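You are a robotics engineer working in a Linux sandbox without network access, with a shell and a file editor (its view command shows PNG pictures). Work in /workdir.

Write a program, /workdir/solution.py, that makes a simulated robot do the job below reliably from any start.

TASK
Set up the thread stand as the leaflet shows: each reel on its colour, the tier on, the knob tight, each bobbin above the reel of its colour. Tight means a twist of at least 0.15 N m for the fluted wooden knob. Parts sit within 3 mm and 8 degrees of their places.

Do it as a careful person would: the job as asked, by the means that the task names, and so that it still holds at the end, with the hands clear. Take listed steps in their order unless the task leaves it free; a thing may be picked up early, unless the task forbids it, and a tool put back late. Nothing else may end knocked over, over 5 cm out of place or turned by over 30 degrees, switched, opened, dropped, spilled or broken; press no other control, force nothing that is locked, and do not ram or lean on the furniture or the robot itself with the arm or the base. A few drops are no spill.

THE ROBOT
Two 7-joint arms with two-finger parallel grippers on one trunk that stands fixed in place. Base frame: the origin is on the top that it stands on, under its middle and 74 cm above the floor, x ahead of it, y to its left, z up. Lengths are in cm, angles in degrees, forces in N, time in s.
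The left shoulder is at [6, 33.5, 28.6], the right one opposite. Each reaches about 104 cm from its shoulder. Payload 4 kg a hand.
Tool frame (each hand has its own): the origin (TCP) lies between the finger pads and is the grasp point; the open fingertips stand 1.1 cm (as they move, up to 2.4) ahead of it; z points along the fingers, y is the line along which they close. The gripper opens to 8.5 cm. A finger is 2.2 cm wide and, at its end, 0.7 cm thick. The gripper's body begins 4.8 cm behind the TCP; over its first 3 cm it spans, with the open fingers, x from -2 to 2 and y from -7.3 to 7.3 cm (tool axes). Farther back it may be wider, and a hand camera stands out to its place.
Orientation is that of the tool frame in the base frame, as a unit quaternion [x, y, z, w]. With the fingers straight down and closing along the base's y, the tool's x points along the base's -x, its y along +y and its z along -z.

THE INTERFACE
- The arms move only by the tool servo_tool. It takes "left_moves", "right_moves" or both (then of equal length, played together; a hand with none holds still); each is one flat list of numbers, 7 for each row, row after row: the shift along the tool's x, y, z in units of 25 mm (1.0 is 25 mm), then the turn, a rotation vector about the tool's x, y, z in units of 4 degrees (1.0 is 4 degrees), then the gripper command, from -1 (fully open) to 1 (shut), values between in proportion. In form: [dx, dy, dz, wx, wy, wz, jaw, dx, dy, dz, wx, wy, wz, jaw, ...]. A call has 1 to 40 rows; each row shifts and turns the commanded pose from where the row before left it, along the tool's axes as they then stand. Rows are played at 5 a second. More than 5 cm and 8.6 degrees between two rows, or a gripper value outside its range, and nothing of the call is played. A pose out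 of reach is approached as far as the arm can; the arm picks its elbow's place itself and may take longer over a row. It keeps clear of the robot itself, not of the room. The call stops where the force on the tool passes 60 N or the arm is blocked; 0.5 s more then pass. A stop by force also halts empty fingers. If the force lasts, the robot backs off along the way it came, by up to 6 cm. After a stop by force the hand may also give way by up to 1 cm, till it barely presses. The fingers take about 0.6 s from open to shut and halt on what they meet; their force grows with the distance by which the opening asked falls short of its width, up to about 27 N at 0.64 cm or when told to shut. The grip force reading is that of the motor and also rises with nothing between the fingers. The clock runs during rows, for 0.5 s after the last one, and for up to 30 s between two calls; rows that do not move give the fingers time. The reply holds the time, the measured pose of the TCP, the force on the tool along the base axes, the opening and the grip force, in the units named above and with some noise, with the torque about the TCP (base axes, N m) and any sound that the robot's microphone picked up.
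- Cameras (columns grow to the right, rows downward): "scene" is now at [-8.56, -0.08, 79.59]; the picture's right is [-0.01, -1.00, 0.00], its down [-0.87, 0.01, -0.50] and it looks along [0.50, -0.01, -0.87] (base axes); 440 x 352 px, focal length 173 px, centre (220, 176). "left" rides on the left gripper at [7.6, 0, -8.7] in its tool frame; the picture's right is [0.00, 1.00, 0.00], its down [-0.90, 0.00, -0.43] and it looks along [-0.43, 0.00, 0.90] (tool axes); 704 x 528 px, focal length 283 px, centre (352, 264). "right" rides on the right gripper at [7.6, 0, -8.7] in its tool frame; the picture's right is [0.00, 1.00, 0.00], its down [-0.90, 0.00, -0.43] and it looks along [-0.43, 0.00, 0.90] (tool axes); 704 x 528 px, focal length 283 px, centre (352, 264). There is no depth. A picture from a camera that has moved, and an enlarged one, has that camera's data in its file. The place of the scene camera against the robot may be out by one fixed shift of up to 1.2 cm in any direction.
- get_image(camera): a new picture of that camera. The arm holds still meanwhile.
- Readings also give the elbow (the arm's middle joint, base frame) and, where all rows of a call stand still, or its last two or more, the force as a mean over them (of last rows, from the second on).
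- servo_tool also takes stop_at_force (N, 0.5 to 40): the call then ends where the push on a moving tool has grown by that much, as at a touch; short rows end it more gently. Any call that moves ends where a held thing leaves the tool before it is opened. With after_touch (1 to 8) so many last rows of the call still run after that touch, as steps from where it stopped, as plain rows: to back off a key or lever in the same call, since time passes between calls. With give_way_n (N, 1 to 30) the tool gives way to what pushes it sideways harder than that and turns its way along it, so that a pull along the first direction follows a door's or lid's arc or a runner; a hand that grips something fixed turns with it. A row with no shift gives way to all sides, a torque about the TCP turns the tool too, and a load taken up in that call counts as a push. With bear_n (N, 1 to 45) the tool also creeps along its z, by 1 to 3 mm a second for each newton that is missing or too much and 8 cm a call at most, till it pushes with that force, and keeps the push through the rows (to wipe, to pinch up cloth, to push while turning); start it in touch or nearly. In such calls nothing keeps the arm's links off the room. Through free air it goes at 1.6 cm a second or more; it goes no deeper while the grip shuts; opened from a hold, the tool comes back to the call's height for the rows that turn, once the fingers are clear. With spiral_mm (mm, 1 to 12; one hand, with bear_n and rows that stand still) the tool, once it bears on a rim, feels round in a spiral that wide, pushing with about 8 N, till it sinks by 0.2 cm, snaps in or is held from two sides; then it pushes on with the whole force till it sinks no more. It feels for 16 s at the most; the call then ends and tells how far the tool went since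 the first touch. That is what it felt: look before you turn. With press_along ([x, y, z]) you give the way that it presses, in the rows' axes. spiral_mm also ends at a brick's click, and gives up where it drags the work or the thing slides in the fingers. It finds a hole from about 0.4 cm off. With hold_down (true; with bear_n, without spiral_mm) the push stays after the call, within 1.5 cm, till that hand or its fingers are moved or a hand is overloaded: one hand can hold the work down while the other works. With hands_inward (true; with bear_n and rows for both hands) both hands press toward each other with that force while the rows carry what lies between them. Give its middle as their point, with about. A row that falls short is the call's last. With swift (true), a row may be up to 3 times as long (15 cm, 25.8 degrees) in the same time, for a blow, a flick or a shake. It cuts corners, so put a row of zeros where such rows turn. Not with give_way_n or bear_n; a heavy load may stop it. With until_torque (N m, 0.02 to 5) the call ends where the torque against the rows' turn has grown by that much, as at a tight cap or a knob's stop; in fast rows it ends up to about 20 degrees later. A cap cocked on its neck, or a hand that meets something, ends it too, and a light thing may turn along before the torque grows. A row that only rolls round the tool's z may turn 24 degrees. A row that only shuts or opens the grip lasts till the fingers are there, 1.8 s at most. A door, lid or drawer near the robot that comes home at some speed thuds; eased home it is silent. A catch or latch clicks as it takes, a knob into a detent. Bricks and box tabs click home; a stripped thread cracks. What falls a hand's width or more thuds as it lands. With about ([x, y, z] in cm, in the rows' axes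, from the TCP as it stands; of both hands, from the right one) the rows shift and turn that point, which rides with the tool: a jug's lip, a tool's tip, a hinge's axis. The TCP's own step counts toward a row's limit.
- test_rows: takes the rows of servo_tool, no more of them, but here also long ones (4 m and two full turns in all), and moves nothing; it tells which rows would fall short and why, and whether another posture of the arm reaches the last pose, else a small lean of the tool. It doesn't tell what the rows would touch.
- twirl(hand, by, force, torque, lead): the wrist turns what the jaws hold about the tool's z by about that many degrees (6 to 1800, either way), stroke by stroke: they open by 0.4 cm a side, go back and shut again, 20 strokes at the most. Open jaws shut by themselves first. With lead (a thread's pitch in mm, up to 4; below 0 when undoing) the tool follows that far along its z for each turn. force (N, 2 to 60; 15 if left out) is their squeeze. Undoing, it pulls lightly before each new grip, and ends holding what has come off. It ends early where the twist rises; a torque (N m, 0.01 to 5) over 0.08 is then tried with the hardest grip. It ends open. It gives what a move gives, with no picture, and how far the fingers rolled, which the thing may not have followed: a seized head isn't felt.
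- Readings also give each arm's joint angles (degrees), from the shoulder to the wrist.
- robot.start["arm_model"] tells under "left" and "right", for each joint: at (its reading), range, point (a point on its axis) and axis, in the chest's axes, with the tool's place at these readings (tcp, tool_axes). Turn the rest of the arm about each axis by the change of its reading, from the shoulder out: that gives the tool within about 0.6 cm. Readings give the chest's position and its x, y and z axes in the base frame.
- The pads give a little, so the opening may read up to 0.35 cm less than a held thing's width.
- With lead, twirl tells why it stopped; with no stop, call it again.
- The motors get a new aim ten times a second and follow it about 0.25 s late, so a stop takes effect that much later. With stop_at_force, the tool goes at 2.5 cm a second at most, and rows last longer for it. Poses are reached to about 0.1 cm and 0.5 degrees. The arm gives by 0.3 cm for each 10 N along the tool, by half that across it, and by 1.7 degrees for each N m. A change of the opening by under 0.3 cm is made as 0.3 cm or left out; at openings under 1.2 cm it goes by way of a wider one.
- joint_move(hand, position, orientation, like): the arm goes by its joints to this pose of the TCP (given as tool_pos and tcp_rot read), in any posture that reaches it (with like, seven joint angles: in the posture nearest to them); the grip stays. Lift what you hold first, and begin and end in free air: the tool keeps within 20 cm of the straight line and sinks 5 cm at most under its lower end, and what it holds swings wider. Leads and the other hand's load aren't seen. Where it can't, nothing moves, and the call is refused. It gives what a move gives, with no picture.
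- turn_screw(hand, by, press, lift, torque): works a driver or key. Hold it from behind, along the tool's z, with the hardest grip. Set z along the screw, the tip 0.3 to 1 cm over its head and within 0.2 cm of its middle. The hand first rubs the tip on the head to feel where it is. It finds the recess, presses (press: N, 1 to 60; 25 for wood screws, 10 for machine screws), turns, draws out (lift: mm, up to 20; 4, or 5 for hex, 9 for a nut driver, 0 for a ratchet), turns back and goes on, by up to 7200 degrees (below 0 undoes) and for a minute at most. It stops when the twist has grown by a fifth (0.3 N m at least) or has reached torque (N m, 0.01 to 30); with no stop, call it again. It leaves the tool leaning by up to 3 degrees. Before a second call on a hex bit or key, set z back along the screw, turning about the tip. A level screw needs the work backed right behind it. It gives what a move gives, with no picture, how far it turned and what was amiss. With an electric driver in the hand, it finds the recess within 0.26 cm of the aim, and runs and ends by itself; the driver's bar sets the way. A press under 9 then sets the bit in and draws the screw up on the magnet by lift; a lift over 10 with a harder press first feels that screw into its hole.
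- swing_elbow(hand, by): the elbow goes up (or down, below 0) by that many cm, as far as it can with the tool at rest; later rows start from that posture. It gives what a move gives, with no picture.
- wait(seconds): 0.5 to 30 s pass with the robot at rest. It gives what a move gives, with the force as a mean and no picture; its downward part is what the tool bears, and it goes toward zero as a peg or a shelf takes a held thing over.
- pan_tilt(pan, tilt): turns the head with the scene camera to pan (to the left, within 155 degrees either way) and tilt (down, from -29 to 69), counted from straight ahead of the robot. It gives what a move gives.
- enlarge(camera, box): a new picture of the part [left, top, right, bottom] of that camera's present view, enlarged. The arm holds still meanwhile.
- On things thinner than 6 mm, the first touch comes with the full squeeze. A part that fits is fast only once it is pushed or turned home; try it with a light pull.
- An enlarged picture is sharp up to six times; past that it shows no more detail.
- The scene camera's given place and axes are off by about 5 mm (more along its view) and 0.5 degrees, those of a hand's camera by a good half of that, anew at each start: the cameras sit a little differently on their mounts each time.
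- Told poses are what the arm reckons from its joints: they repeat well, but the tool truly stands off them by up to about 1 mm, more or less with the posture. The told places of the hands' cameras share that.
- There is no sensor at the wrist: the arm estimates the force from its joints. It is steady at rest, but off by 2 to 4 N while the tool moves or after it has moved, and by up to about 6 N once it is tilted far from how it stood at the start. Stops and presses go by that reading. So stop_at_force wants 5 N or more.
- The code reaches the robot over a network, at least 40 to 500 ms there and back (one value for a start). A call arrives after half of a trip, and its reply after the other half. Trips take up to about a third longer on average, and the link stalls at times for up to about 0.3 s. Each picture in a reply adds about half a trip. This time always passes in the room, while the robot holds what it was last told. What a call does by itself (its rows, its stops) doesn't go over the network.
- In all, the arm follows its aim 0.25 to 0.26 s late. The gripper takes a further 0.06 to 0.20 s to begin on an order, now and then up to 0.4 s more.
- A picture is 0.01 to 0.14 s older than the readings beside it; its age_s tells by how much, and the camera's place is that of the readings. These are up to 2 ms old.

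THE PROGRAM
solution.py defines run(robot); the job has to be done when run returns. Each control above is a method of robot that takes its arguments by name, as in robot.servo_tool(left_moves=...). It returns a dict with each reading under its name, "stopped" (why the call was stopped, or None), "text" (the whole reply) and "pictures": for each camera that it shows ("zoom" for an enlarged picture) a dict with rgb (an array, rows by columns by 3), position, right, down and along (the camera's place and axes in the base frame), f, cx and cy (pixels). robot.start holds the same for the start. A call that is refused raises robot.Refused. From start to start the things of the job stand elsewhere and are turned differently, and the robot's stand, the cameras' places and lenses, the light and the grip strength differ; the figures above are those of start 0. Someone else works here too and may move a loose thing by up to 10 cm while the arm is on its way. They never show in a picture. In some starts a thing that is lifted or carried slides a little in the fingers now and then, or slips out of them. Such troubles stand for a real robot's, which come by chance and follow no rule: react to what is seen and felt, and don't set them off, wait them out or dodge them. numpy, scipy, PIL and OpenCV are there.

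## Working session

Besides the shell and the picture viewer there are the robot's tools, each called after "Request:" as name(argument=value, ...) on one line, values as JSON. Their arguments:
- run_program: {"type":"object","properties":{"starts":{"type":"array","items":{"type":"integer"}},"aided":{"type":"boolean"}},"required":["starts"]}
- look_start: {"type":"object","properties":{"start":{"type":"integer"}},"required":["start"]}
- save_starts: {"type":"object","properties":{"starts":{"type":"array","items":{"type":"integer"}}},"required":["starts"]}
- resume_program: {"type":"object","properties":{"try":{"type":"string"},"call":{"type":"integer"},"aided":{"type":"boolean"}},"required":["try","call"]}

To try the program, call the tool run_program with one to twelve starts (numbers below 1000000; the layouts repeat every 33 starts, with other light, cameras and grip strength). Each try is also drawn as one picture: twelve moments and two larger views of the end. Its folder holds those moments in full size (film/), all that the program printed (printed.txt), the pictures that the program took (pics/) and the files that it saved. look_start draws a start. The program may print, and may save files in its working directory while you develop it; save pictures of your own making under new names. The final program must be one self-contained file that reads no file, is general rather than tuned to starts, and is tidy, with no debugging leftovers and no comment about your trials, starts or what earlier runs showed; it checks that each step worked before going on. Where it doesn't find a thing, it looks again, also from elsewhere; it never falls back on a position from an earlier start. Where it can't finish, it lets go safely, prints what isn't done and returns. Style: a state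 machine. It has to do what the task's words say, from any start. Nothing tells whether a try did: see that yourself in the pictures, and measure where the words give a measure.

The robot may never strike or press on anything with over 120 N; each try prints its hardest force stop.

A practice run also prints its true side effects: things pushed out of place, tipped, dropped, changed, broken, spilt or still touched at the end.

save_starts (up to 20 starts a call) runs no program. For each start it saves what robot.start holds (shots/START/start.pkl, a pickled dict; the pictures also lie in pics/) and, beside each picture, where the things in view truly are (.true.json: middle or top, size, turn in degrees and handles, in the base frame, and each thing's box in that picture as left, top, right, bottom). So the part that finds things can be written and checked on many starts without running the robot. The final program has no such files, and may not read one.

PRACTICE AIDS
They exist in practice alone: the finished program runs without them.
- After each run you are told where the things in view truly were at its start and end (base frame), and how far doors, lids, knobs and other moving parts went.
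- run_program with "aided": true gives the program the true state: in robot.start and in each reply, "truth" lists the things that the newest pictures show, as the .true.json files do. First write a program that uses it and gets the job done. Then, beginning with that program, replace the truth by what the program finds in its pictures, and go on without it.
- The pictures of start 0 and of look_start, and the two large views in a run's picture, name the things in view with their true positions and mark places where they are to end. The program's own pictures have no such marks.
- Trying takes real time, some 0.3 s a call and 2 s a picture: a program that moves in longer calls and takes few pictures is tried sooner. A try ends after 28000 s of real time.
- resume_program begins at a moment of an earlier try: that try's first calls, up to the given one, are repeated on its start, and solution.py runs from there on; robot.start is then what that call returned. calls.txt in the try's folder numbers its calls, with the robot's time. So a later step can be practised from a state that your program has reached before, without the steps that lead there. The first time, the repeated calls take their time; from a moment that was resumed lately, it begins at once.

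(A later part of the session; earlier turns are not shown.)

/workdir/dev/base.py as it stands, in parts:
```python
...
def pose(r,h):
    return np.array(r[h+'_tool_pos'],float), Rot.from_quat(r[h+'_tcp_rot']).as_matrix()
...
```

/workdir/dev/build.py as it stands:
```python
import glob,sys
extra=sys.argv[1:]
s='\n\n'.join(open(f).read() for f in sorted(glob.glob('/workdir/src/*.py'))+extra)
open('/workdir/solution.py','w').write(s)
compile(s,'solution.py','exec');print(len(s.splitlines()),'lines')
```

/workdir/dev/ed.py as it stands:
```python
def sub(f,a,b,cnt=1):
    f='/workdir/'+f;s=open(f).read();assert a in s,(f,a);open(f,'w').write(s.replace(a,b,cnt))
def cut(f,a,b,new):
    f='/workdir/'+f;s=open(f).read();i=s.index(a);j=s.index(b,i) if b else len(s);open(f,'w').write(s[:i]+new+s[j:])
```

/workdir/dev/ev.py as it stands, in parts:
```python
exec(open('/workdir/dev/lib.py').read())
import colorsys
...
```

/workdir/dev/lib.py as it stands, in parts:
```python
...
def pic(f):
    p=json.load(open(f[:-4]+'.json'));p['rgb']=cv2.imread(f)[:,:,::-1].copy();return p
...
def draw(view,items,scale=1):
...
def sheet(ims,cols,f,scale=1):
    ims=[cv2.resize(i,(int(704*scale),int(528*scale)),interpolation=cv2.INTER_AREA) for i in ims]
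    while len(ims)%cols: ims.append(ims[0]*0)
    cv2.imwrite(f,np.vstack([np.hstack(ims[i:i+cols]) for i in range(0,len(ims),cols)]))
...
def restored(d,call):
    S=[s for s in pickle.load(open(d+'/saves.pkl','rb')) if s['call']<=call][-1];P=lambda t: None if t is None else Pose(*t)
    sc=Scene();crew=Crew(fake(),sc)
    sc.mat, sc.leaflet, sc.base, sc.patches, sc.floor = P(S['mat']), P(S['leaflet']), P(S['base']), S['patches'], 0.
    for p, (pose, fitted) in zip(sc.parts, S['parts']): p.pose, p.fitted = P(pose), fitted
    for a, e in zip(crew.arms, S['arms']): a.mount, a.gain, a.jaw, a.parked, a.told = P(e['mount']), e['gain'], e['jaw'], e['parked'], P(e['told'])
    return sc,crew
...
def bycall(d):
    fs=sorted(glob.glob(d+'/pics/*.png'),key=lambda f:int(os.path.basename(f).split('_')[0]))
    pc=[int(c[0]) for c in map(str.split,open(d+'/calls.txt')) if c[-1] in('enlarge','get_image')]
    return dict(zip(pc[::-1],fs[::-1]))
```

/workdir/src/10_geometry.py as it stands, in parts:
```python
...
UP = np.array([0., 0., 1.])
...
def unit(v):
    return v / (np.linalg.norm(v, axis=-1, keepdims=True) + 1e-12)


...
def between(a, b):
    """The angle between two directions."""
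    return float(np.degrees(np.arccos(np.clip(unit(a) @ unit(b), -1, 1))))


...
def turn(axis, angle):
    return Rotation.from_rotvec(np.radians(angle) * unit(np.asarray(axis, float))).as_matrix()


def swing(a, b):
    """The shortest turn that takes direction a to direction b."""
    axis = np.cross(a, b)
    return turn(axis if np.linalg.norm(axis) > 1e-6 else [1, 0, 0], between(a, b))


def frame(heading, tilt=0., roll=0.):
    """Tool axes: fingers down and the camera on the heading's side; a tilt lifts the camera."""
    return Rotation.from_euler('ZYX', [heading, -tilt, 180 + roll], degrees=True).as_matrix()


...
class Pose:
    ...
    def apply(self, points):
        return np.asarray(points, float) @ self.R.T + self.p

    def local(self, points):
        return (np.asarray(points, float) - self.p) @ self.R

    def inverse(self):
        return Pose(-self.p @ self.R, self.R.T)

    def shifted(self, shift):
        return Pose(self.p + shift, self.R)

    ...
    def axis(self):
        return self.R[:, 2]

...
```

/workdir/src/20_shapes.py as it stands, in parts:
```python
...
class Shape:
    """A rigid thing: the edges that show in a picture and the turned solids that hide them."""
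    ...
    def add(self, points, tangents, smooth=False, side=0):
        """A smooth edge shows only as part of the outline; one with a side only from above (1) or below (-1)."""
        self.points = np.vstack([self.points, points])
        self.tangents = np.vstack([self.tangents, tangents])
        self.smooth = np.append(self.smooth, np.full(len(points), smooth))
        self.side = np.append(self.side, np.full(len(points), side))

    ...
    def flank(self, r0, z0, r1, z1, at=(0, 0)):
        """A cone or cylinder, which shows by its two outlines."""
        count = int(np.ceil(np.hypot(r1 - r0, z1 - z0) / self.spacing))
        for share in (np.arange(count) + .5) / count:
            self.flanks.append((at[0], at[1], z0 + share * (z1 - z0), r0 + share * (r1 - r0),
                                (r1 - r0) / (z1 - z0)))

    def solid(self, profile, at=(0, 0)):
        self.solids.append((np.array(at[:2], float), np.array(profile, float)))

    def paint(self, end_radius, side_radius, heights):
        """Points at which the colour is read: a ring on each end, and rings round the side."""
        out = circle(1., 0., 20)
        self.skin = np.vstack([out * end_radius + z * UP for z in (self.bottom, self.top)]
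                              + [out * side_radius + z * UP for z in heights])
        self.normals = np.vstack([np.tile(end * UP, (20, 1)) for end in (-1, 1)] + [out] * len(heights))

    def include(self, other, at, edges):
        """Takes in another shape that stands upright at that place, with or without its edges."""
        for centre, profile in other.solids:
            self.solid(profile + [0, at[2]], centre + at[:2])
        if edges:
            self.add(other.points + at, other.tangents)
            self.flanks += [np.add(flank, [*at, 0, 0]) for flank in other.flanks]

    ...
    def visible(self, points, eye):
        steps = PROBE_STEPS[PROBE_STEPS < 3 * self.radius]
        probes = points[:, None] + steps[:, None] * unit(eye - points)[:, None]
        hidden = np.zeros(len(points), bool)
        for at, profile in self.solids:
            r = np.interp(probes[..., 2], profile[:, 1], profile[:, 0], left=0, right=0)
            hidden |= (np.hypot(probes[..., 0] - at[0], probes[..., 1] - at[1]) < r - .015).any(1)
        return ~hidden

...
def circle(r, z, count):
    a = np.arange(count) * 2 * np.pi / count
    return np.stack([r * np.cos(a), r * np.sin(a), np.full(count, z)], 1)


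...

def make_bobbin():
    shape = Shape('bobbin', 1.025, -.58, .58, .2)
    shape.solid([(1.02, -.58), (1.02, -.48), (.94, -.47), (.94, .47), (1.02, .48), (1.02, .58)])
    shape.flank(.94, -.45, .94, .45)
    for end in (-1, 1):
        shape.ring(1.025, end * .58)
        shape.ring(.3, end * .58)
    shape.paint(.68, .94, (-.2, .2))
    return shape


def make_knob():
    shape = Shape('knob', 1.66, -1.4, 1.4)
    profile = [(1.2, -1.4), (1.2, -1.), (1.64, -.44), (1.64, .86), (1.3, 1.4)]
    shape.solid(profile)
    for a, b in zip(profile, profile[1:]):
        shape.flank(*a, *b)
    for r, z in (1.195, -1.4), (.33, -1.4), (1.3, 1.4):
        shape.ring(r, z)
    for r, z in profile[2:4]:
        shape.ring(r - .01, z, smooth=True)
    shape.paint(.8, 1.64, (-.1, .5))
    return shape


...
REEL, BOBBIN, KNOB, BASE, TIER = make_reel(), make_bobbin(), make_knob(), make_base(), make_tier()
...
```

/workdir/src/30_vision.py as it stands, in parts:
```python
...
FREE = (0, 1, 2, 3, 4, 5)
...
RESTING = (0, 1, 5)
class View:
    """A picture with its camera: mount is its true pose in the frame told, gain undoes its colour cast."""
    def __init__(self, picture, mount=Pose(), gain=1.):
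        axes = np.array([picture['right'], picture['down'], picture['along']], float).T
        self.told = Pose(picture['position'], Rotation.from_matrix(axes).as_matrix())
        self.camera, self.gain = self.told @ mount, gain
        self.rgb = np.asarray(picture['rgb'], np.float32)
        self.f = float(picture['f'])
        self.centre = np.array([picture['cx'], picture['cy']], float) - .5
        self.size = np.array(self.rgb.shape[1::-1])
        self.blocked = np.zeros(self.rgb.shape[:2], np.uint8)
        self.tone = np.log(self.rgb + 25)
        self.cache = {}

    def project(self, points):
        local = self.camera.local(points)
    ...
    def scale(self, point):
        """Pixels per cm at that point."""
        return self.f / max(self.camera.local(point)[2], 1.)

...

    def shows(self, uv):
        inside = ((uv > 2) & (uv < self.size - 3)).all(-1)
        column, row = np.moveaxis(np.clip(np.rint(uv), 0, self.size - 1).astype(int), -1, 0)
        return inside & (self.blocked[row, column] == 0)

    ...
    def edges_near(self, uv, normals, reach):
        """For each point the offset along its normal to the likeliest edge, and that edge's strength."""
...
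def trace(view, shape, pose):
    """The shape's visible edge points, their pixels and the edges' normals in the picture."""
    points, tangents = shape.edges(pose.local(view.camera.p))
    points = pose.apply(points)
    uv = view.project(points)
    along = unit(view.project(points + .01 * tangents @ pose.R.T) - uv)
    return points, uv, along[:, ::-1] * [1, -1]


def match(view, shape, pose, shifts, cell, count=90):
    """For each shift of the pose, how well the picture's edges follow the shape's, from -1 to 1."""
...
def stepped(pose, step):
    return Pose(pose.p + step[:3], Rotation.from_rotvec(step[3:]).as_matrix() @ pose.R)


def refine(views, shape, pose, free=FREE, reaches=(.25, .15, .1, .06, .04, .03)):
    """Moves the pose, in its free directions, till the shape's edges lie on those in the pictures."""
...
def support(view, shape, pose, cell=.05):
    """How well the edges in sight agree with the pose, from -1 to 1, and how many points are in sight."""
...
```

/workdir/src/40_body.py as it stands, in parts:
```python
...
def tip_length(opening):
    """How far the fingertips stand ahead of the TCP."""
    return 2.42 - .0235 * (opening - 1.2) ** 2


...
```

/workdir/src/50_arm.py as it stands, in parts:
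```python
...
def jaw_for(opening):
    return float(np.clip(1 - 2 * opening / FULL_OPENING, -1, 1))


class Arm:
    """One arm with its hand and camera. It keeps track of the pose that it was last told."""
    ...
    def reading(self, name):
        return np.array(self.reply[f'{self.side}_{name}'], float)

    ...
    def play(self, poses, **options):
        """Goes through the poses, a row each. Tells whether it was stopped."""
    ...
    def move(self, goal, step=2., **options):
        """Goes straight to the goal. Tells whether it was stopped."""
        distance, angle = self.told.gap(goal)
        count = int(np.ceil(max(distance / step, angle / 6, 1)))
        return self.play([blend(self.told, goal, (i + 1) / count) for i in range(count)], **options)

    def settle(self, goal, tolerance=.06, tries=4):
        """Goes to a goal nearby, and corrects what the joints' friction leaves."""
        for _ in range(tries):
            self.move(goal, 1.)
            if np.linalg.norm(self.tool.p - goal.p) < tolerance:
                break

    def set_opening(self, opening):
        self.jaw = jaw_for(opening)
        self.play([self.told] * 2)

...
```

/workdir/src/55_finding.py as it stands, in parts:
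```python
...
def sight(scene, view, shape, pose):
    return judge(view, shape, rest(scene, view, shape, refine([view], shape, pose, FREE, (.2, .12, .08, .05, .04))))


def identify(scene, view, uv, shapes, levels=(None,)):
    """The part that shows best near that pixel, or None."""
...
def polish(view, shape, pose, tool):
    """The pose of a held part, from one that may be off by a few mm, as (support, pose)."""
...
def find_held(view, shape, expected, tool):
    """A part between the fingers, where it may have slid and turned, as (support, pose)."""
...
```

View /workdir/v/a.png

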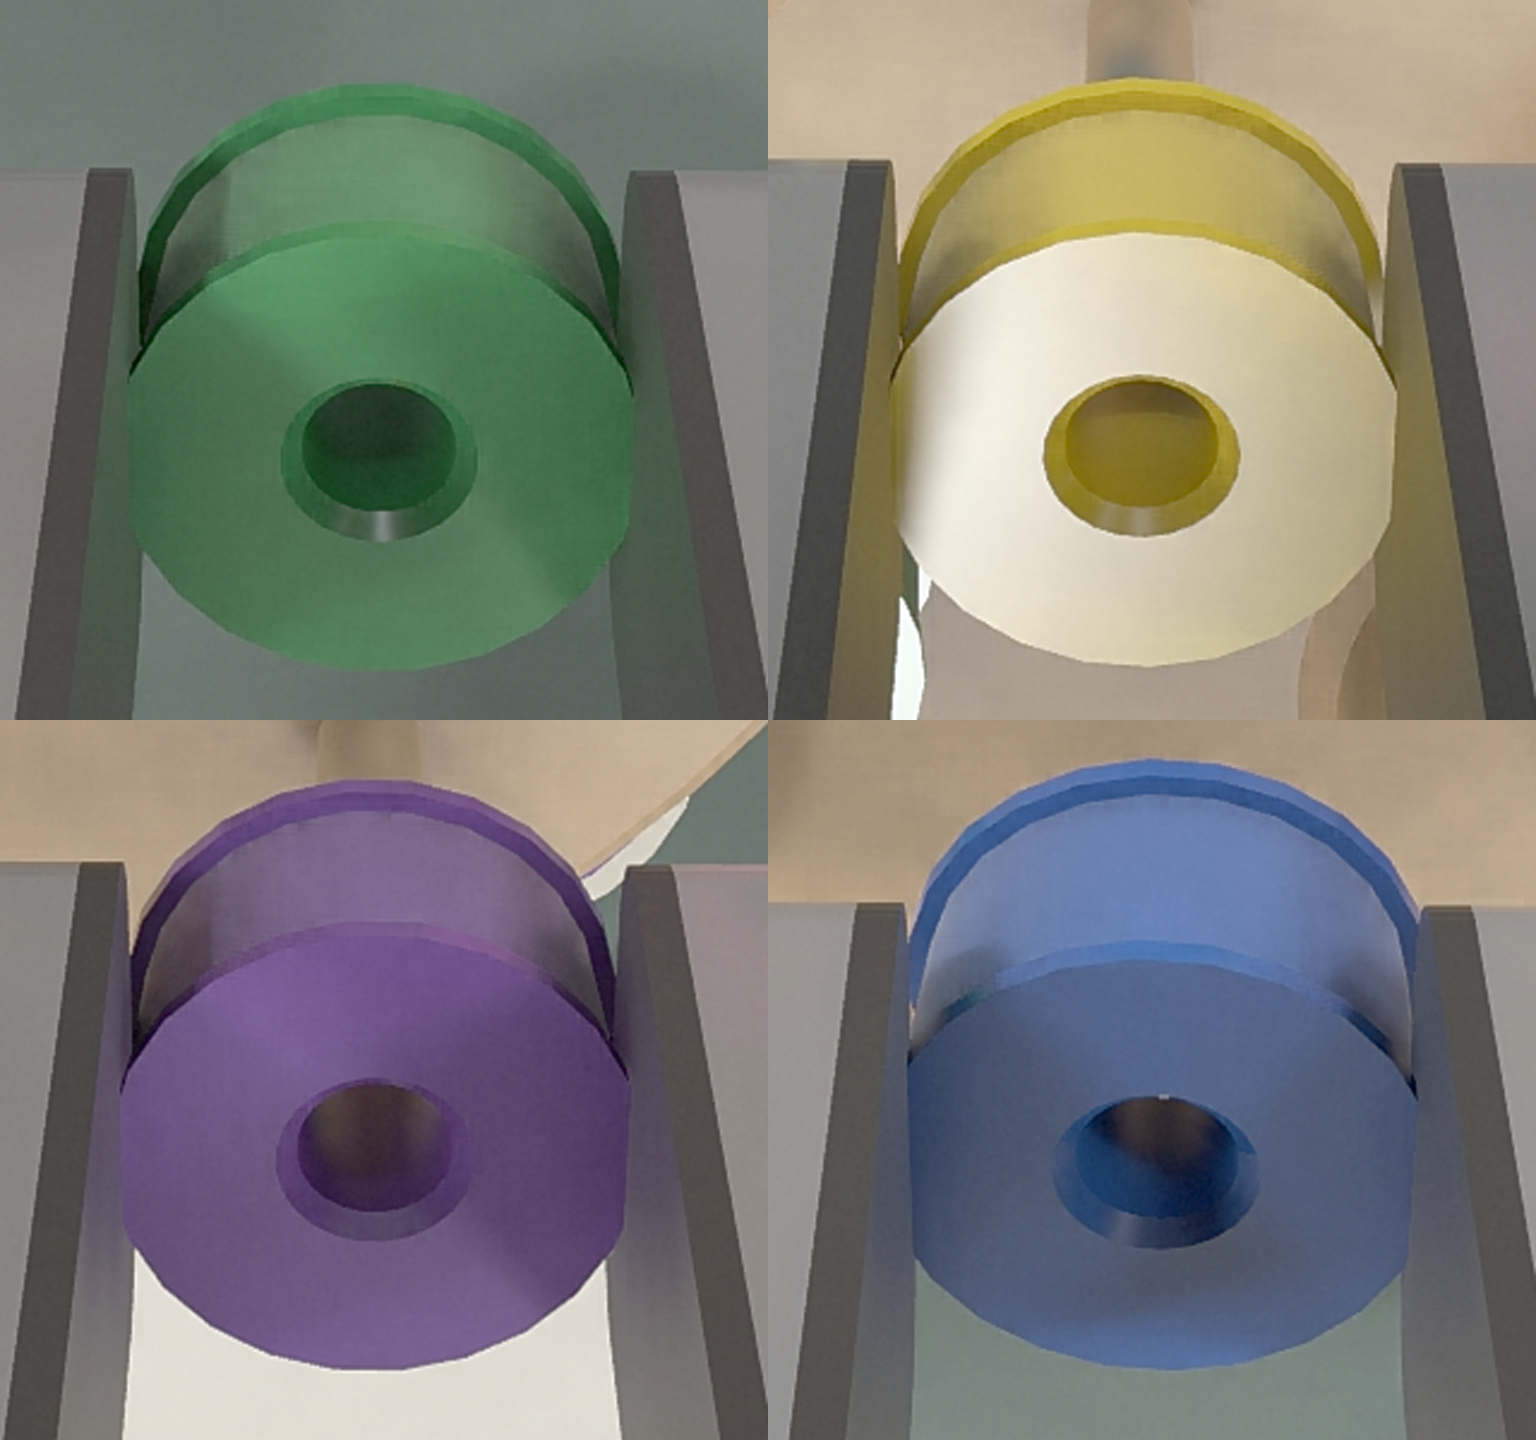

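```bash
cd /workdir && cat > /tmp/e.py <<'EOF'
exec(open('/workdir/dev/ed.py').read())
sub('src/20_shapes.py','''    def solid(self, profile, at=(0, 0)):
        self.solids.append((np.array(at[:2], float), np.array(profile, float)))''','''    def solid(self, profile, at=(0, 0), bore=0.):
        self.solids.append((np.array(at[:2], float), np.array(profile, float), bore))''')
sub('src/20_shapes.py','''        for centre, profile in other.solids:
            self.solid(profile + [0, at[2]], centre + at[:2])''','''        for centre, profile, bore in other.solids:
            self.solid(profile + [0, at[2]], centre + at[:2], bore)''')
sub('src/20_shapes.py','''        for at, profile in self.solids:
            r = np.interp(probes[..., 2], profile[:, 1], profile[:, 0], left=0, right=0)
            hidden |= (np.hypot(probes[..., 0] - at[0], probes[..., 1] - at[1]) < r - .015).any(1)''','''        for at, profile, bore in self.solids:
            outside = np.interp(probes[..., 2], profile[:, 1], profile[:, 0], left=0, right=0)
            r = np.hypot(probes[..., 0] - at[0], probes[..., 1] - at[1])
            hidden |= ((bore <= r) & (r < outside - .015)).any(1)''')
sub('src/30_vision.py','''        self.cache = {}

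    def project''','''        self.cache, self.pads = {}, None

    def project''')
sub('src/30_vision.py','''    def shows(self, uv):''','''    def between(self, tool, width):
        """The same view, for a thing of which only what lies within that width between the pads shows."""
        view = copy.copy(self)
        view.pads = tool, width
        return view

    def shows(self, uv):''')
sub('src/30_vision.py','''    points = pose.apply(points)
    uv = view.project(points)
''','''    points = pose.apply(points)
    if view.pads is not None:
        tool, width = view.pads
        shown = abs(tool.local(points)[:, 1]) < width / 2
        points, tangents = points[shown], tangents[shown]
    uv = view.project(points)
''')
EOF
python /tmp/e.py; cat > /tmp/a.py <<'EOF'
exec(open('/workdir/dev/lib.py').read())
from scipy.optimize import least_squares
d='runs/016_start16';B=bycall(d)
sc,crew=restored(d,307);arm=crew.arms[0]
def mk(R=1.03,H=.585,t=.09,rt=.95,rc=.39,rb=.31,c=.1):
    s=Shape('bobbin',R,-H,H,.1)
    s.solid([(R-.005,-H),(R-.005,t-H),(rt,t+.01-H),(rt,H-t-.01),(R-.005,H-t),(R-.005,H)],bore=rc)
    def ring(r,z,n,**k):
        o=circle(1.,0.,n);s.add(o*r+z*UP,np.cross(UP,o),**k)
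    for e in(-1,1):
        ring(R,e*H,48);ring(R,e*(H-t),48);ring(rt,e*(H-t),48,side=-e);ring(rc,e*H,20,side=e);ring(rb,e*(H-c),16,side=e)
    return s
V={c:View(pic(B[c]),arm.mount,arm.gain) for c in (314,316,343,345,484,486,500,502,542,544,558,560,576,593,309,338,537,553)}
par=dict(R=1.03,H=.585,t=.09,rt=.95,rc=.39,rb=.31,c=.1)
sh=mk(**par);P={};T={}
for c,v in V.items():
    tool=v.told@arm.camera.inverse();T[c]=tool
    if c in(309,338,537,553):
        p=tool.p-[0,0,0];p={309:(62.29,16.59),338:(42.69,22.17),537:(58.3,20.6),553:(63.8,-.19)}[c]
        P[c]=refine([v],sh,Pose((*p,1.685)),RESTING,(.1,.06,.04,.03))
    else:
        ax={500:.14,502:.14,576:.36,593:.38}.get(c,0);x={576:.28,593:.35}.get(c,0)
        e=tool@Pose((x,0,2.35),swing(UP,unit(np.array([ax,0,-1]))))
        P[c]=polish(v,sh,e,tool)[1]
for reach in (.04,.03,.02,.015,.015):
    sh=mk(**par);obs={}
    for c,v in V.items():
        eye=P[c].local(v.camera.p);allp=sh.points;vis=sh.visible(allp,eye)&(sh.side*(eye[2]-allp[:,2])>=0)
        W=P[c].apply(allp);uv=v.project(W);al=unit(v.project(W+.01*sh.tangents@P[c].R.T)-uv);n=al[:,::-1]*[1,-1]
        vis&=v.shows(uv)
        if c not in(309,338,537,553): vis&=abs(T[c].local(W)[:,1])<.92
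        off,st=v.edges_near(uv,n,max(1.5,reach*v.scale(P[c].p)))
        obs[c]=(uv+off[:,None]*n,n,np.sqrt(st)*vis/v.scale(P[c].p))
    keys=list(par)
    def un(x):
        q=dict(zip(keys,x));out={}
        for c,y in zip(V,x[len(keys):].reshape(-1,5)):
            y=np.r_[y,0]
            out[c]=stepped(P[c],y)
        return q,out
    def res(x):
        q,Q=un(x);s=mk(**q);r=[]
        for c,v in V.items():
            e,n,w=obs[c];r.append(((v.project(Q[c].apply(s.points))-e)*n).sum(1)*w)
            if c in(309,338,537,553): r.append(np.array([(Q[c].p[2]-1.1-q['H'])*.3,Q[c].axis[0]*2,Q[c].axis[1]*2]))
        return np.concatenate(r)
    r=least_squares(res,np.r_[[par[k] for k in keys],np.zeros(5*len(V))],loss='cauchy',f_scale=.008,x_scale='jac',max_nfev=15)
    par,P=un(r.x);print({k:round(float(x),3) for k,x in par.items()})
for c in V:
    h=T[c].inverse()@P[c];print(c,h.p,h.axis,P[c].p)
sh=mk(**par)
sheet([draw(V[c],[(sh,P[c])],1) for c in (314,345,560,593)],2,'v/a.png',1)
EOF
python /tmp/a.py
```

```text
{'R': 1.029, 'H': 0.582, 't': 0.097, 'rt': 0.941, 'rc': 0.385, 'rb': 0.302, 'c': 0.082}
{'R': 1.029, 'H': 0.582, 't': 0.099, 'rt': 0.942, 'rc': 0.385, 'rb': 0.302, 'c': 0.081}
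{'R': 1.029, 'H': 0.582, 't': 0.1, 'rt': 0.942, 'rc': 0.385, 'rb': 0.302, 'c': 0.081}
{'R': 1.029, 'H': 0.582, 't': 0.1, 'rt': 0.942, 'rc': 0.385, 'rb': 0.302, 'c': 0.081}
{'R': 1.029, 'H': 0.582, 't': 0.1, 'rt': 0.942, 'rc': 0.385, 'rb': 0.302, 'c': 0.081}
314 [-0.03  -0.023  2.284] [ 0.006 -0.017 -1.   ] [62.245 16.574  4.222]
316 [-0.035 -0.024  2.291] [ 0.006 -0.016 -1.   ] [45.77  12.507 12.353]
343 [-0.111 -0.024  2.394] [-0.004 -0.01  -1.   ] [42.57  22.169  4.102]
345 [-0.111 -0.024  2.39 ] [-0.001 -0.009 -1.   ] [49.384 13.82  12.424]
484 [-0.026 -0.027  2.333] [ 0.001 -0.    -1.   ] [62.32  14.173  4.177]
486 [-0.03  -0.027  2.34 ] [-0.    -0.002 -1.   ] [52.839 12.367 12.568]
500 [-0.02  -0.031  2.337] [ 0.108  0.018 -0.994] [50.029 40.883  3.596]
502 [-0.018 -0.031  2.334] [ 0.109  0.015 -0.994] [54.296  8.807 12.8  ]
542 [-0.074 -0.027  2.311] [-0.001 -0.002 -1.   ] [58.327 20.648  4.22 ]
544 [-0.076 -0.028  2.312] [ 0.001 -0.001 -1.   ] [49.172  4.12  12.365]
558 [-0.042 -0.028  2.288] [-0.003  0.007 -1.   ] [63.747 -0.273  4.205]
560 [-0.048 -0.029  2.297] [-0.004  0.007 -1.   ] [45.892  5.59  12.681]
576 [ 0.525 -0.041  2.105] [ 0.425 -0.019 -0.905] [59.395 43.525  3.576]
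593 [ 0.315 -0.022  2.268] [ 0.369 -0.021 -0.929] [44.5    9.049 12.634]
309 [-0.107 -0.012  9.289] [-0.003 -0.005 -1.   ] [62.292 16.595  1.684]
338 [ 0.34  -0.071  9.403] [ 0.002  0.006 -1.   ] [42.693 22.17   1.699]
537 [-0.036 -0.026  9.329] [-0.003  0.    -1.   ] [58.303 20.6    1.681]
553 [-0.215 -0.1    9.35 ] [ 0.005 -0.004 -1.   ] [63.793 -0.207  1.647]
```

```bash
cd /workdir && cat > /tmp/e.py <<'EOF'
exec(open('/workdir/dev/ed.py').read())
cut('src/20_shapes.py','def make_bobbin():','def make_knob():','''def make_bobbin():
    shape = Shape('bobbin', 1.029, -.582, .582, .2)
    shape.solid([(1.025, -.582), (1.025, -.482), (.942, -.47), (.942, .47), (1.025, .482), (1.025, .582)], bore=.385)
    shape.flank(.942, -.45, .942, .45)
    for end in (-1, 1):
        shape.ring(1.029, end * .582)
        shape.ring(1.029, end * .482, fine=True)
        shape.ring(.942, end * .482, side=-end, fine=True)
        shape.ring(.385, end * .582, side=end, fine=True)
        shape.ring(.302, end * .5, side=end)
    shape.paint(.68, .94, (-.2, .2))
    return shape


''')
EOF
cat > /tmp/a.py <<'EOF'
exec(open('/workdir/dev/lib.py').read())
B=bycall('runs/014_start16');C=bycall('runs/016_start16')
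print([c for c in B if c>260])
ims=[cv2.imread(B[c]) for c in (263,268,270,277)]+[cv2.imread(C[c]) for c in (282,290)]
ims=[(255*(im/255.)**.7).astype(np.uint8) for im in ims]
sheet(ims,3,'v/a.png',.8)
EOF
python /tmp/a.py
```

```text
[277, 272, 271, 270, 268, 263, 261]
```

View /workdir/v/a.png

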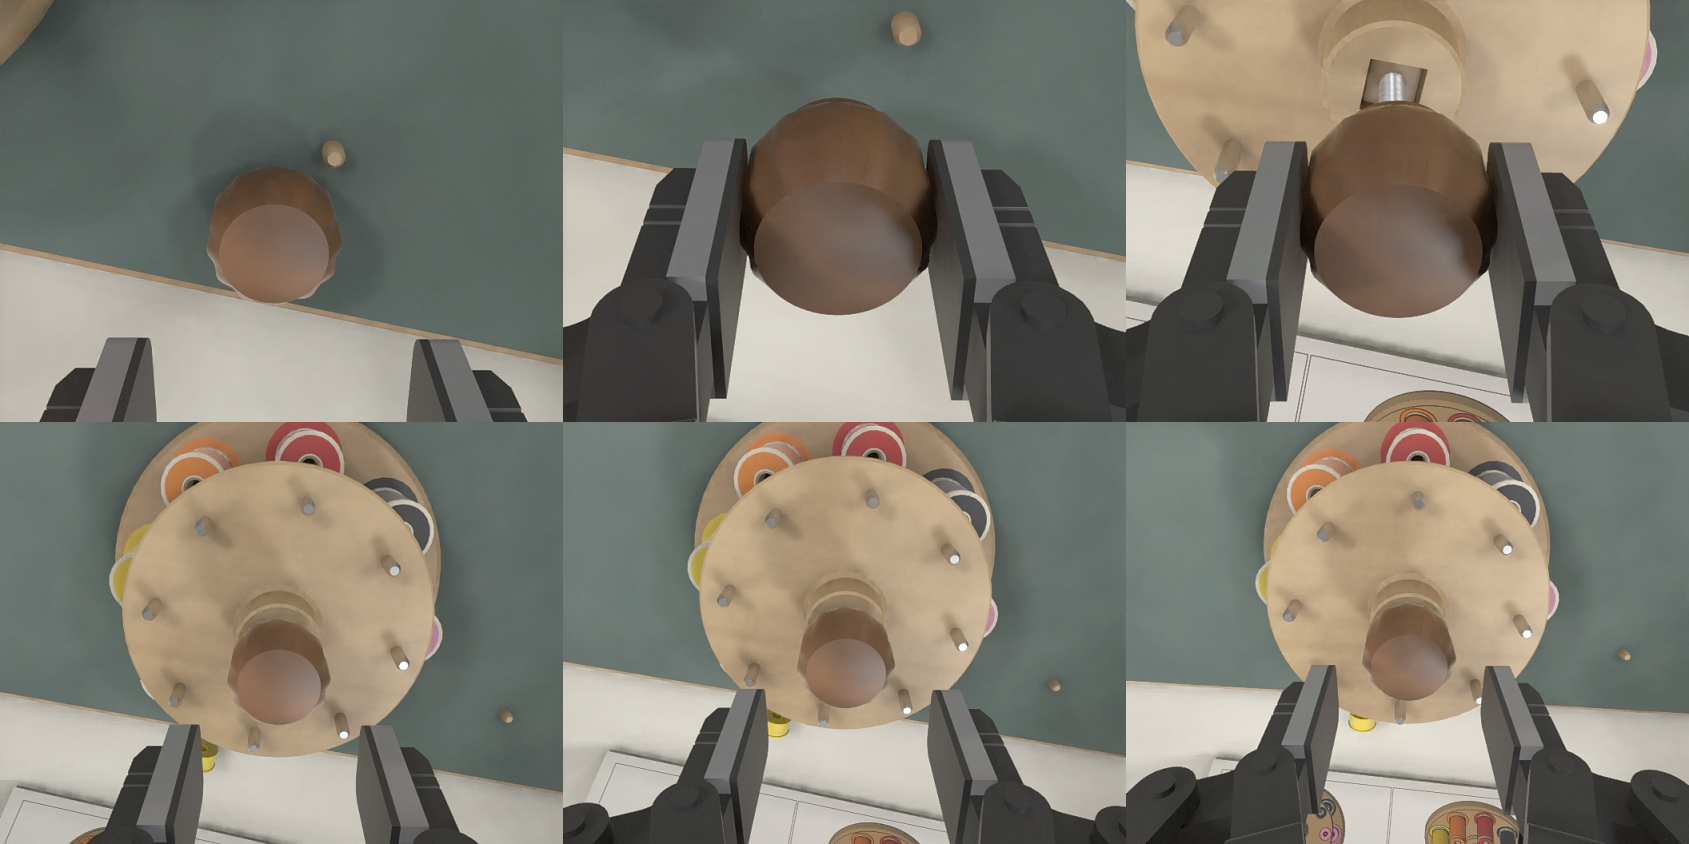

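```bash
cd /workdir && cat > /tmp/e.py <<'EOF'
exec(open('/workdir/dev/ed.py').read())
cut('src/20_shapes.py','def make_bobbin():','def make_knob():','''def make_bobbin():
    shape = Shape('bobbin', 1.029, -.582, .582, .2)
    shape.solid([(1.025, -.582), (1.025, -.482), (.942, -.47), (.942, .47), (1.025, .482), (1.025, .582)], bore=.385)
    shape.flank(.942, -.45, .942, .45)
    for end in (-1, 1):
        shape.ring(1.029, end * .582)
        shape.ring(.302, end * .5, side=end)
        shape.ring(.942, end * .482, side=-end)
        shape.ring(.385, end * .582, side=end)
    shape.paint(.68, .94, (-.2, .2))
    return shape


''')
EOF
python /tmp/e.py; cat > /tmp/a.py <<'EOF'
exec(open('/workdir/dev/lib.py').read())
B=bycall('runs/014_start16');d='runs/016_start16';C=bycall(d)
sc,crew=restored(d,307);arm=crew.arms[0]
def ring(r,z=1.4):
    s=Shape('k',1.66,-1.4,1.4,.1);s.ring(r,z);return s
for name,f,c,z in (('mat',B,263,(41.71,-4.91,2.5)),('held',B,268,None),('held',B,270,None),('loose',C,282,(49.25,9.02,13.1)),('tight',C,290,(49.25,9.02,12.5)),('tight',C,307,(49.25,9.02,12.5))):
    v=View(pic(f[c]),arm.mount,arm.gain);tool=v.told@arm.camera.inverse()
    p=Pose(z) if z else tool@Pose((0,0,1.82),frame(0))
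    p=refine([v],KNOB,p,FREE,(.2,.12,.08,.05,.04,.03))
    print(name,c,'model',p.p,p.axis,(tool.inverse()@p).p)
    for r in (1.28,1.3):
        q=refine([v],ring(r),Pose(p.p),(0,1,2),(.1,.06,.04,.03,.02,.02,.02,.01,.01,.01));q2=refine([v],ring(r),q,FREE,(.02,.02,.01,.01,.01,.01))
        print('   ',r,q.p,(tool.inverse()@q).p,'free',q2.p,q2.axis)
rng=np.random.default_rng(0)
for c in (314,316,345,484,500,516,518,542,560,576,593,649,655):
    v=View(pic(C[c]),crew.arms[c>640].mount);tool=v.told@arm.camera.inverse();out=[]
    w=v.between(tool,1.85)
    for k in range(6):
        e=tool@Pose((rng.normal(0,.15),0,2.35+rng.normal(0,.15)),frame(0,rng.normal(0,5)))
        s,p=find_held(w,BOBBIN,e,tool);h=tool.inverse()@p;out.append([s,*h.p,h.axis[0]*np.sign(-h.axis[2])])
    out=np.array(out);print(c,np.median(out,0),np.ptp(out,axis=0))
EOF
python /tmp/a.py
```

```text
mat 263 model [41.609 -4.937  2.343] [0.023 0.008 1.   ] [-0.176 -0.136  8.983]
    1.28 [41.817 -4.881  2.726] [ 0.039 -0.145  8.6  ] free [41.836 -4.879  2.749] [-0.007  0.     1.   ]
    1.3 [41.7   -4.909  2.473] [-0.081 -0.144  8.853] free [41.719 -4.908  2.496] [-0.006  0.001  1.   ]
held 268 model [41.788 -4.95   4.949] [-0.007 -0.002  1.   ] [ 0.006 -0.034  1.821]
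    1.28 [41.882 -4.926  5.078] [ 0.103 -0.036  1.693] free [41.918 -4.923  5.108] [-0.011  0.003  1.   ]
    1.3 [41.767 -4.956  4.932] [-0.017 -0.033  1.838] free [41.805 -4.952  4.965] [-0.011  0.002  1.   ]
held 270 model [49.199  8.994 15.133] [0.001 0.005 1.   ] [ 0.01  -0.033  1.812]
    1.28 [49.324  9.028 15.285] [ 0.139 -0.042  1.66 ] free [49.331  9.02  15.288] [-0.003  0.007  1.   ]
    1.3 [49.209  9.001 15.142] [ 0.021 -0.038  1.803] free [49.215  8.992 15.145] [-0.003  0.007  1.   ]
loose 282 model [49.12   8.98  12.917] [0.017 0.007 1.   ] [-0.188 -0.052  6.157]
    1.28 [49.332  9.036 13.261] [ 0.03  -0.067  5.812] free [49.347  9.044 13.278] [-0.004 -0.004  1.   ]
    1.3 [49.215  9.011 13.052] [-0.089 -0.064  6.021] free [49.237  9.021 13.079] [-0.006 -0.005  1.   ]
tight 290 model [49.097  9.039 12.309] [ 0.021 -0.001  1.   ] [-0.19  -0.04   4.973]
    1.28 [49.333  9.065 12.655] [ 0.051 -0.05   4.629] free [49.353  9.069 12.677] [-0.005 -0.001  1.   ]
    1.3 [49.217  9.053 12.466] [-0.068 -0.046  4.818] free [49.233  9.057 12.483] [-0.004 -0.001  1.   ]
tight 307 model [49.134  8.982 12.307] [0.022 0.004 1.   ] [-0.194 -0.058  6.784]
    1.28 [49.37   9.008 12.691] [ 0.045 -0.06   6.4  ] free [49.386  9.013 12.71 ] [-0.005 -0.002  1.   ]
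    1.3 [49.253  8.993 12.477] [-0.074 -0.057  6.614] free [49.265  8.995 12.49 ] [-0.003 -0.001  1.   ]
314 [ 0.891 -0.028 -0.023  2.281  0.005] [0.003 0.001 0.001 0.002 0.   ]
316 [ 0.889 -0.032 -0.024  2.288  0.004] [0.001 0.001 0.001 0.001 0.   ]
345 [ 0.95  -0.104 -0.023  2.38  -0.001] [0.    0.001 0.    0.001 0.   ]
484 [ 0.937 -0.02  -0.027  2.325  0.001] [0.001 0.002 0.001 0.002 0.   ]
500 [ 0.867 -0.015 -0.031  2.329  0.107] [0.001 0.    0.    0.    0.   ]
516 [ 0.841 -0.069 -0.018  2.787 -0.193] [0.055 0.032 0.007 0.07  0.088]
518 [ 0.851 -0.071 -0.019  2.791 -0.213] [0.058 0.042 0.001 0.068 0.061]
542 [ 0.784 -0.07  -0.026  2.305 -0.002] [0.    0.001 0.    0.001 0.   ]
560 [ 0.895 -0.046 -0.028  2.295 -0.005] [0.003 0.002 0.001 0.003 0.   ]
576 [ 0.94   0.05  -0.027  2.727 -0.212] [0.118 0.007 0.002 0.002 0.065]
593 [ 0.854 -0.086 -0.015  2.797 -0.148] [0.001 0.003 0.    0.005 0.   ]
649 [ 0.948  0.073  0.026  2.523 -0.202] [0.001 0.001 0.001 0.001 0.   ]
655 [ 0.876  0.067  0.025  2.532 -0.208] [0.002 0.001 0.    0.001 0.   ]
```

```bash
cd /workdir && cat dev/ev.py /tmp/p.py; ls runs; cat > /tmp/a.py <<'EOF'
exec(open('/workdir/dev/lib.py').read())
B=bycall('runs/014_start16');d='runs/016_start16';C=bycall(d)
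sc,crew=restored(d,307);arm=crew.arms[0]
for rr in (1.64,1.6,1.57,1.54):
  shape = Shape('knob', 1.66, -1.4, 1.4)
  profile = [(1.2, -1.4), (1.2, -1.), (rr, -.44), (rr, .86), (1.3, 1.4)]
  shape.solid(profile)
  for a, b in zip(profile, profile[1:]): shape.flank(*a, *b)
  for r, z in (1.195, -1.4), (.33, -1.4), (1.3, 1.4),(1.3,1.4): shape.ring(r, z)
  for r, z in profile[2:4]: shape.ring(r - .01, z, smooth=True)
  print(rr)
  for name,f,c,z in (('mat',B,263,(41.71,-4.91,2.5)),('held',B,268,None),('held',B,270,None),('loose',C,282,(49.25,9.02,13.1)),('tight',C,290,(49.25,9.02,12.5))):
    v=View(pic(f[c]),arm.mount,arm.gain);tool=v.told@arm.camera.inverse()
    p=Pose(z) if z else tool@Pose((0,0,1.82),frame(0))
    p=refine([v],shape,p,FREE,(.2,.12,.08,.05,.04,.03))
    print('  ',name,c,p.p,p.axis,'%.2f'%support(v,shape,p)[0])
for c,p in ((378,(62.31,14.16,1.68)),(380,(62.31,14.16,1.68)),(510,(64.64,33.72,1.68)),(570,(59.1,43.03,.58)),(643,(51.9,-6.8,1.68)),(494,(50.05,41,1.1)),(324,(37,11.4,1.02))):
    c=min(k for k in C if k>=c);a=crew.arms[c>640];v=View(pic(C[c]),a.mount,a.gain);p=np.array(p)
    for ax in (UP,2*(unit(v.camera.p-p)@UP)*unit(v.camera.p-p)-UP):
        e=sight(sc,v,BOBBIN,Pose(p,swing(UP,ax)));print(c,e and (e.colour,e.pose.p,round(e.pose.lean),round(e.score,2),round(e.weight,1)),end=' ')
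    e=identify(sc,v,v.project(p),(BOBBIN,));print(e and (e.pose.p,round(e.pose.lean),round(e.score,2)))
EOF
python /tmp/a.py
```

```text
exec(open('/workdir/dev/lib.py').read())
import colorsys
rows=[]
for d in sys.argv[1:]:
    s=int(d.split('start')[1]);sc,V=load_survey(d);T=truth(s);t=time.time();seen=set();ns=0
    for v in V[:8]:
        c=v.at_height(v.size/2,1.)
        for f in spot_parts(sc,v,c,22):
            near=min(T.values(),key=lambda t:np.linalg.norm(np.array(t['centre'])[:2]-f.pose.p[:2]))
            dist=np.linalg.norm(np.array(near['centre'])[:2]-f.pose.p[:2])
            name=near['name'] if dist<1 else '?'
            rows.append((s,name,f.shape.name,f.score,f.pose.lean,f.samples,f.pose.p,dist));seen.add(name)
    print(s,round(time.time()-t,1),'missing',[n for n in T if n not in seen])
pickle.dump(rows,open('/tmp/rows.pkl','wb'))
exec(open('/workdir/dev/lib.py').read())
class R: pass
def fake():
    r=R();r.start=pickle.load(open('shots/0/start.pkl','rb'));return r
for d in sys.argv[1:]:
    s=int(d.split('start')[1]);sc,V=load_survey(d);T=truth(s)
    if sc.mat.local(sc.leaflet.p)[1]<0: sc.mat=sc.mat.turned(turn(UP,180))
    crew=Crew(fake(),sc);print(s,crew.take_stand(V[8:],sc.base),end=' ')
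    for a in crew.arms: a.told=PARKING[a.side];a.parked=True
    t=time.time();note(sc,[e for v in V[:8] for e in spot_parts(sc,v,v.at_height(v.size/2,1.),20)])
    print('missing',[p.name for p in sc.parts if p.pose is None],round(time.time()-t))
    for p in sc.parts:
        if p.pose is None: p.fitted=True;continue
        t=time.time();pl=Planner(sc,crew.arms,p);c,g=pl.grip();t=time.time()-t
        if g is None: print('  ',p.name,'NO GRIP',p.pose.p,round(p.pose.lean),round(t,1))
        elif c>2.5:
            held=g.tool.inverse()@p.pose;t2=time.time();c2,st=pl.staging(g.arm,held,p.pose.p)
            print('  ',p.name,round(p.pose.lean),'c%.1f'%c,frame_angles(g.tool.R).round(),'seat %.1f'%pl.seating(g.arm,held)[0],'stage %.1f'%c2,st and frame_angles(st.R).round(),'t %.1f %.1f'%(t,time.time()-t2))
        p.fitted=True
002_start1
004_start0
005_start0
006_start0
007_start24
008_start0
008_start1
008_start10
008_start16
008_start17
008_start18
008_start2
008_start27
008_start3
008_start5
008_start6
008_start8
009_start0
009_start16
010_start0
011_start1
012_start0
012_start18
013_start1
013_start10
013_start16
013_start18
013_start22
013_start26
013_start27
013_start30
014_start16
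015_start16
016_start16
1.64
   mat 263 [41.615 -4.936  2.355] [0.022 0.009 1.   ] 0.84
   held 268 [41.791 -4.95   4.953] [-0.008 -0.001  1.   ] 0.79
   held 270 [49.199  8.993 15.133] [0.001 0.005 1.   ] 0.71
   loose 282 [49.135  8.984 12.943] [0.016 0.008 1.   ] 0.85
   tight 290 [49.143  9.044 12.371] [0.013 0.002 1.   ] 0.86
1.6
   mat 263 [41.718 -4.905  2.498] [-0.006 -0.001  1.   ] 0.82
   held 268 [41.803 -4.95   4.965] [-0.009  0.     1.   ] 0.78
   held 270 [49.21   8.995 15.143] [-0.     0.005  1.   ] 0.66
   loose 282 [49.223  9.015 13.055] [-0.004 -0.003  1.   ] 0.85
   tight 290 [49.225  9.059 12.47 ] [-0.003 -0.004  1.   ] 0.85
1.57
   mat 263 [41.78  -4.882  2.59 ] [-0.021 -0.01   1.   ] 0.82
   held 268 [41.826 -4.953  4.987] [-0.014  0.005  1.   ] 0.74
   held 270 [49.288  9.012 15.214] [-0.016  0.001  1.   ] 0.64
   loose 282 [49.27   9.033 13.122] [-0.012 -0.009  1.   ] 0.85
   tight 290 [49.281  9.067 12.545] [-0.013 -0.006  1.   ] 0.82
1.54
   mat 263 [41.818 -4.869  2.644] [-0.031 -0.014  0.999] 0.81
   held 268 [41.804 -4.96   4.963] [-0.011  0.007  1.   ] 0.72
   held 270 [49.317  9.027 15.245] [-0.02  -0.004  1.   ] 0.68
   loose 282 [49.325  9.031 13.189] [-0.026 -0.002  1.   ] 0.82
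   tight 290 [49.31   9.053 12.574] [-0.021  0.006  1.   ] 0.78
379 ('orange', array([62.32 , 14.165,  1.682]), 0, 0.94, 10.8) 379 None (array([62.32 , 14.165,  1.682]), 0, 0.94)
381 ('orange', array([62.308, 14.164,  1.682]), 0, 0.87, 9.9) 381 ('orange', array([62.619, 14.66 ,  2.184]), 83, 0.49, 2.7) (array([62.308, 14.164,  1.682]), 0, 0.87)
511 ('black', array([64.587, 33.716,  1.682]), 0, 0.86, 9.3) 511 None (array([64.587, 33.716,  1.682]), 0, 0.86)
571 ('blue', array([59.039, 43.003,  0.582]), 0, 0.93, 10.7) 571 None (array([59.039, 43.003,  0.582]), 0, 0.93)
644 ('blue', array([51.996, -6.87 ,  1.786]), 6, 0.88, 9.6) 644 ('blue', array([51.985, -6.884,  2.036]), 23, 0.9, 10.8) (array([52.003, -6.905,  1.682]), 0, 0.94)
495 None 495 None (array([49.991, 40.91 ,  1.123]), 43, 0.85)
325 None 325 None (array([37.005, 11.387,  1.025]), 90, 0.72)
```

```bash
cd /workdir && cat > /tmp/e.py <<'EOF'
exec(open('/workdir/dev/ed.py').read())
sub('src/20_shapes.py',"(1.64, -.44), (1.64, .86)","(1.6, -.44), (1.6, .86)")
sub('src/20_shapes.py',"shape.paint(.8, 1.64,","shape.paint(.8, 1.6,")
EOF
python /tmp/e.py; cat > /tmp/x.py <<'EOF'
np.set_printoptions(precision=2,suppress=True,linewidth=200)
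def run(robot):
    L=open('log.txt','w')
    def say(*a): L.write(' '.join(map(str,a))+'\n');L.flush()
    j=jaw_for(4.5)
    start=dict(robot.servo_tool(left_moves=[0]*6+[j]))
    start['pictures']={'left':robot.get_image(camera='left')['pictures']['left']}
    class P:
        def __getattr__(s,n): return start if n=='start' else getattr(robot,n)
    arm=Arm(P(),'left');arm.jaw=j
    def tr():
        r=robot.get_image(camera='left');t=r['truth'];t=t['things'] if isinstance(t,dict) else t
        return {x['name'].split()[-1]:x for x in t if x['name'].split()[-1] in('knob','base','tier')}
    say(tr())
    def st(tag):
        t=tr();say(tag,'yaw %.1f'%arm.tool.yaw,arm.reading('torque'),arm.reading('force'),{k:x['yaw'] for k,x in t.items()},arm.opening)
    goal=Pose((49.25,9.02,12.5+.2-.8+tip_length(3.3)),arm.tool.R)
    arm.settle(goal.shifted(2*UP));arm.move(goal,.8);arm.play([arm.told]*3);st('open')
    arm.set_opening(0.);arm.play([arm.told]*3);st('shut')
    for k in range(14):
        arm.play([arm.told@Pose(R=turn(UP,2))]*4);st(k)
    for k in range(6):
        arm.play([arm.told@Pose(R=turn(UP,-2))]*4);st(-k)
    arm.set_opening(4.5);arm.play([arm.told]*3);st('open')
    arm.set_opening(0.);arm.play([arm.told]*3,bear_n=15);st('bear')
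    for k in range(10):
        arm.play([arm.told@Pose(R=turn(UP,2))]*4,bear_n=15);st(k);say('    ',arm.tool.p,[l for l in arm.reply['text'].split('\n') if not l.startswith(('left','right','chest','head','time'))])
EOF
python dev/build.py /tmp/x.py
```

```text
1964 lines
```

Request:
resume_program(try="016_start16", call=290, aided=true)

```text
start 16: the program ran to its end; ended at 708 s after 76 calls; force stops 0; side effects: thread knob is still touched; picture: runs/017_start16/film.png
truly, at the start (base frame, cm): thread stand base middle [49.2, 9.0, 6.8], turned 90.0 degrees; bobbin tier middle [43.2, 30.7, 2.4], turned -99.0 degrees; red cotton reel middle [51.7, -6.0, 3.3], turned 90.0 degrees; red wound bobbin middle [50.0, 41.0, 1.1], turned 33.0 degrees; orange cotton reel middle [56.8, -6.7, 3.3], turned 10.0 degrees; orange wound bobbin middle [67.4, 18.8, 1.0], turned -97.0 degrees; yellow cotton reel middle [64.5, -11.6, 3.3], turned -153.0 degrees; yellow wound bobbin middle [37.0, 11.4, 1.0], turned 88.0 degrees; green cotton reel middle [68.7, -15.3, 1.3], turned -87.0 degrees; green wound bobbin middle [62.3, 16.6, 1.7], turned -7.0 degrees; blue cotton reel middle [54.3, -16.5, 3.3], turned -67.0 degrees; blue wound bobbin middle [59.1, 43.1, 0.6], turned 82.0 degrees; purple cotton reel middle [36.1, -19.1, 1.3], turned -91.0 degrees; purple wound bobbin middle [63.8, -0.2, 1.7], turned -99.0 degrees; pink cotton reel middle [62.1, 6.3, 3.3], turned 116.0 degrees; pink wound bobbin middle [58.3, 20.6, 1.7], turned 60.0 degrees
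truly, at the end (base frame, cm): thread stand base middle [49.3, 9.0, 6.8], turned 90.0 degrees; bobbin tier middle [49.3, 9.0, 9.8], turned -91.0 degrees; red cotton reel middle [55.3, 9.0, 4.9], turned 50.0 degrees; red wound bobbin middle [50.0, 41.0, 1.1], turned 32.0 degrees; orange cotton reel middle [53.6, 13.2, 4.9], turned -12.0 degrees; orange wound bobbin middle [67.4, 18.8, 1.0], turned -97.0 degrees; yellow cotton reel middle [49.3, 14.9, 4.9], turned -66.0 degrees; yellow wound bobbin middle [37.0, 11.4, 1.0], turned 88.0 degrees; green cotton reel middle [45.1, 13.2, 4.9], turned -135.0 degrees; green wound bobbin middle [62.3, 16.6, 1.7], turned -7.0 degrees; blue cotton reel middle [43.3, 9.0, 4.9], turned -65.0 degrees; blue wound bobbin middle [59.1, 43.1, 0.6], turned 82.0 degrees; purple cotton reel middle [45.1, 4.8, 4.9], turned -87.0 degrees; purple wound bobbin middle [63.8, -0.2, 1.7], turned -99.0 degrees; pink cotton reel middle [49.3, 3.0, 4.9], turned 112.0 degrees; pink wound bobbin middle [58.3, 20.6, 1.7], turned 60.0 degrees
```

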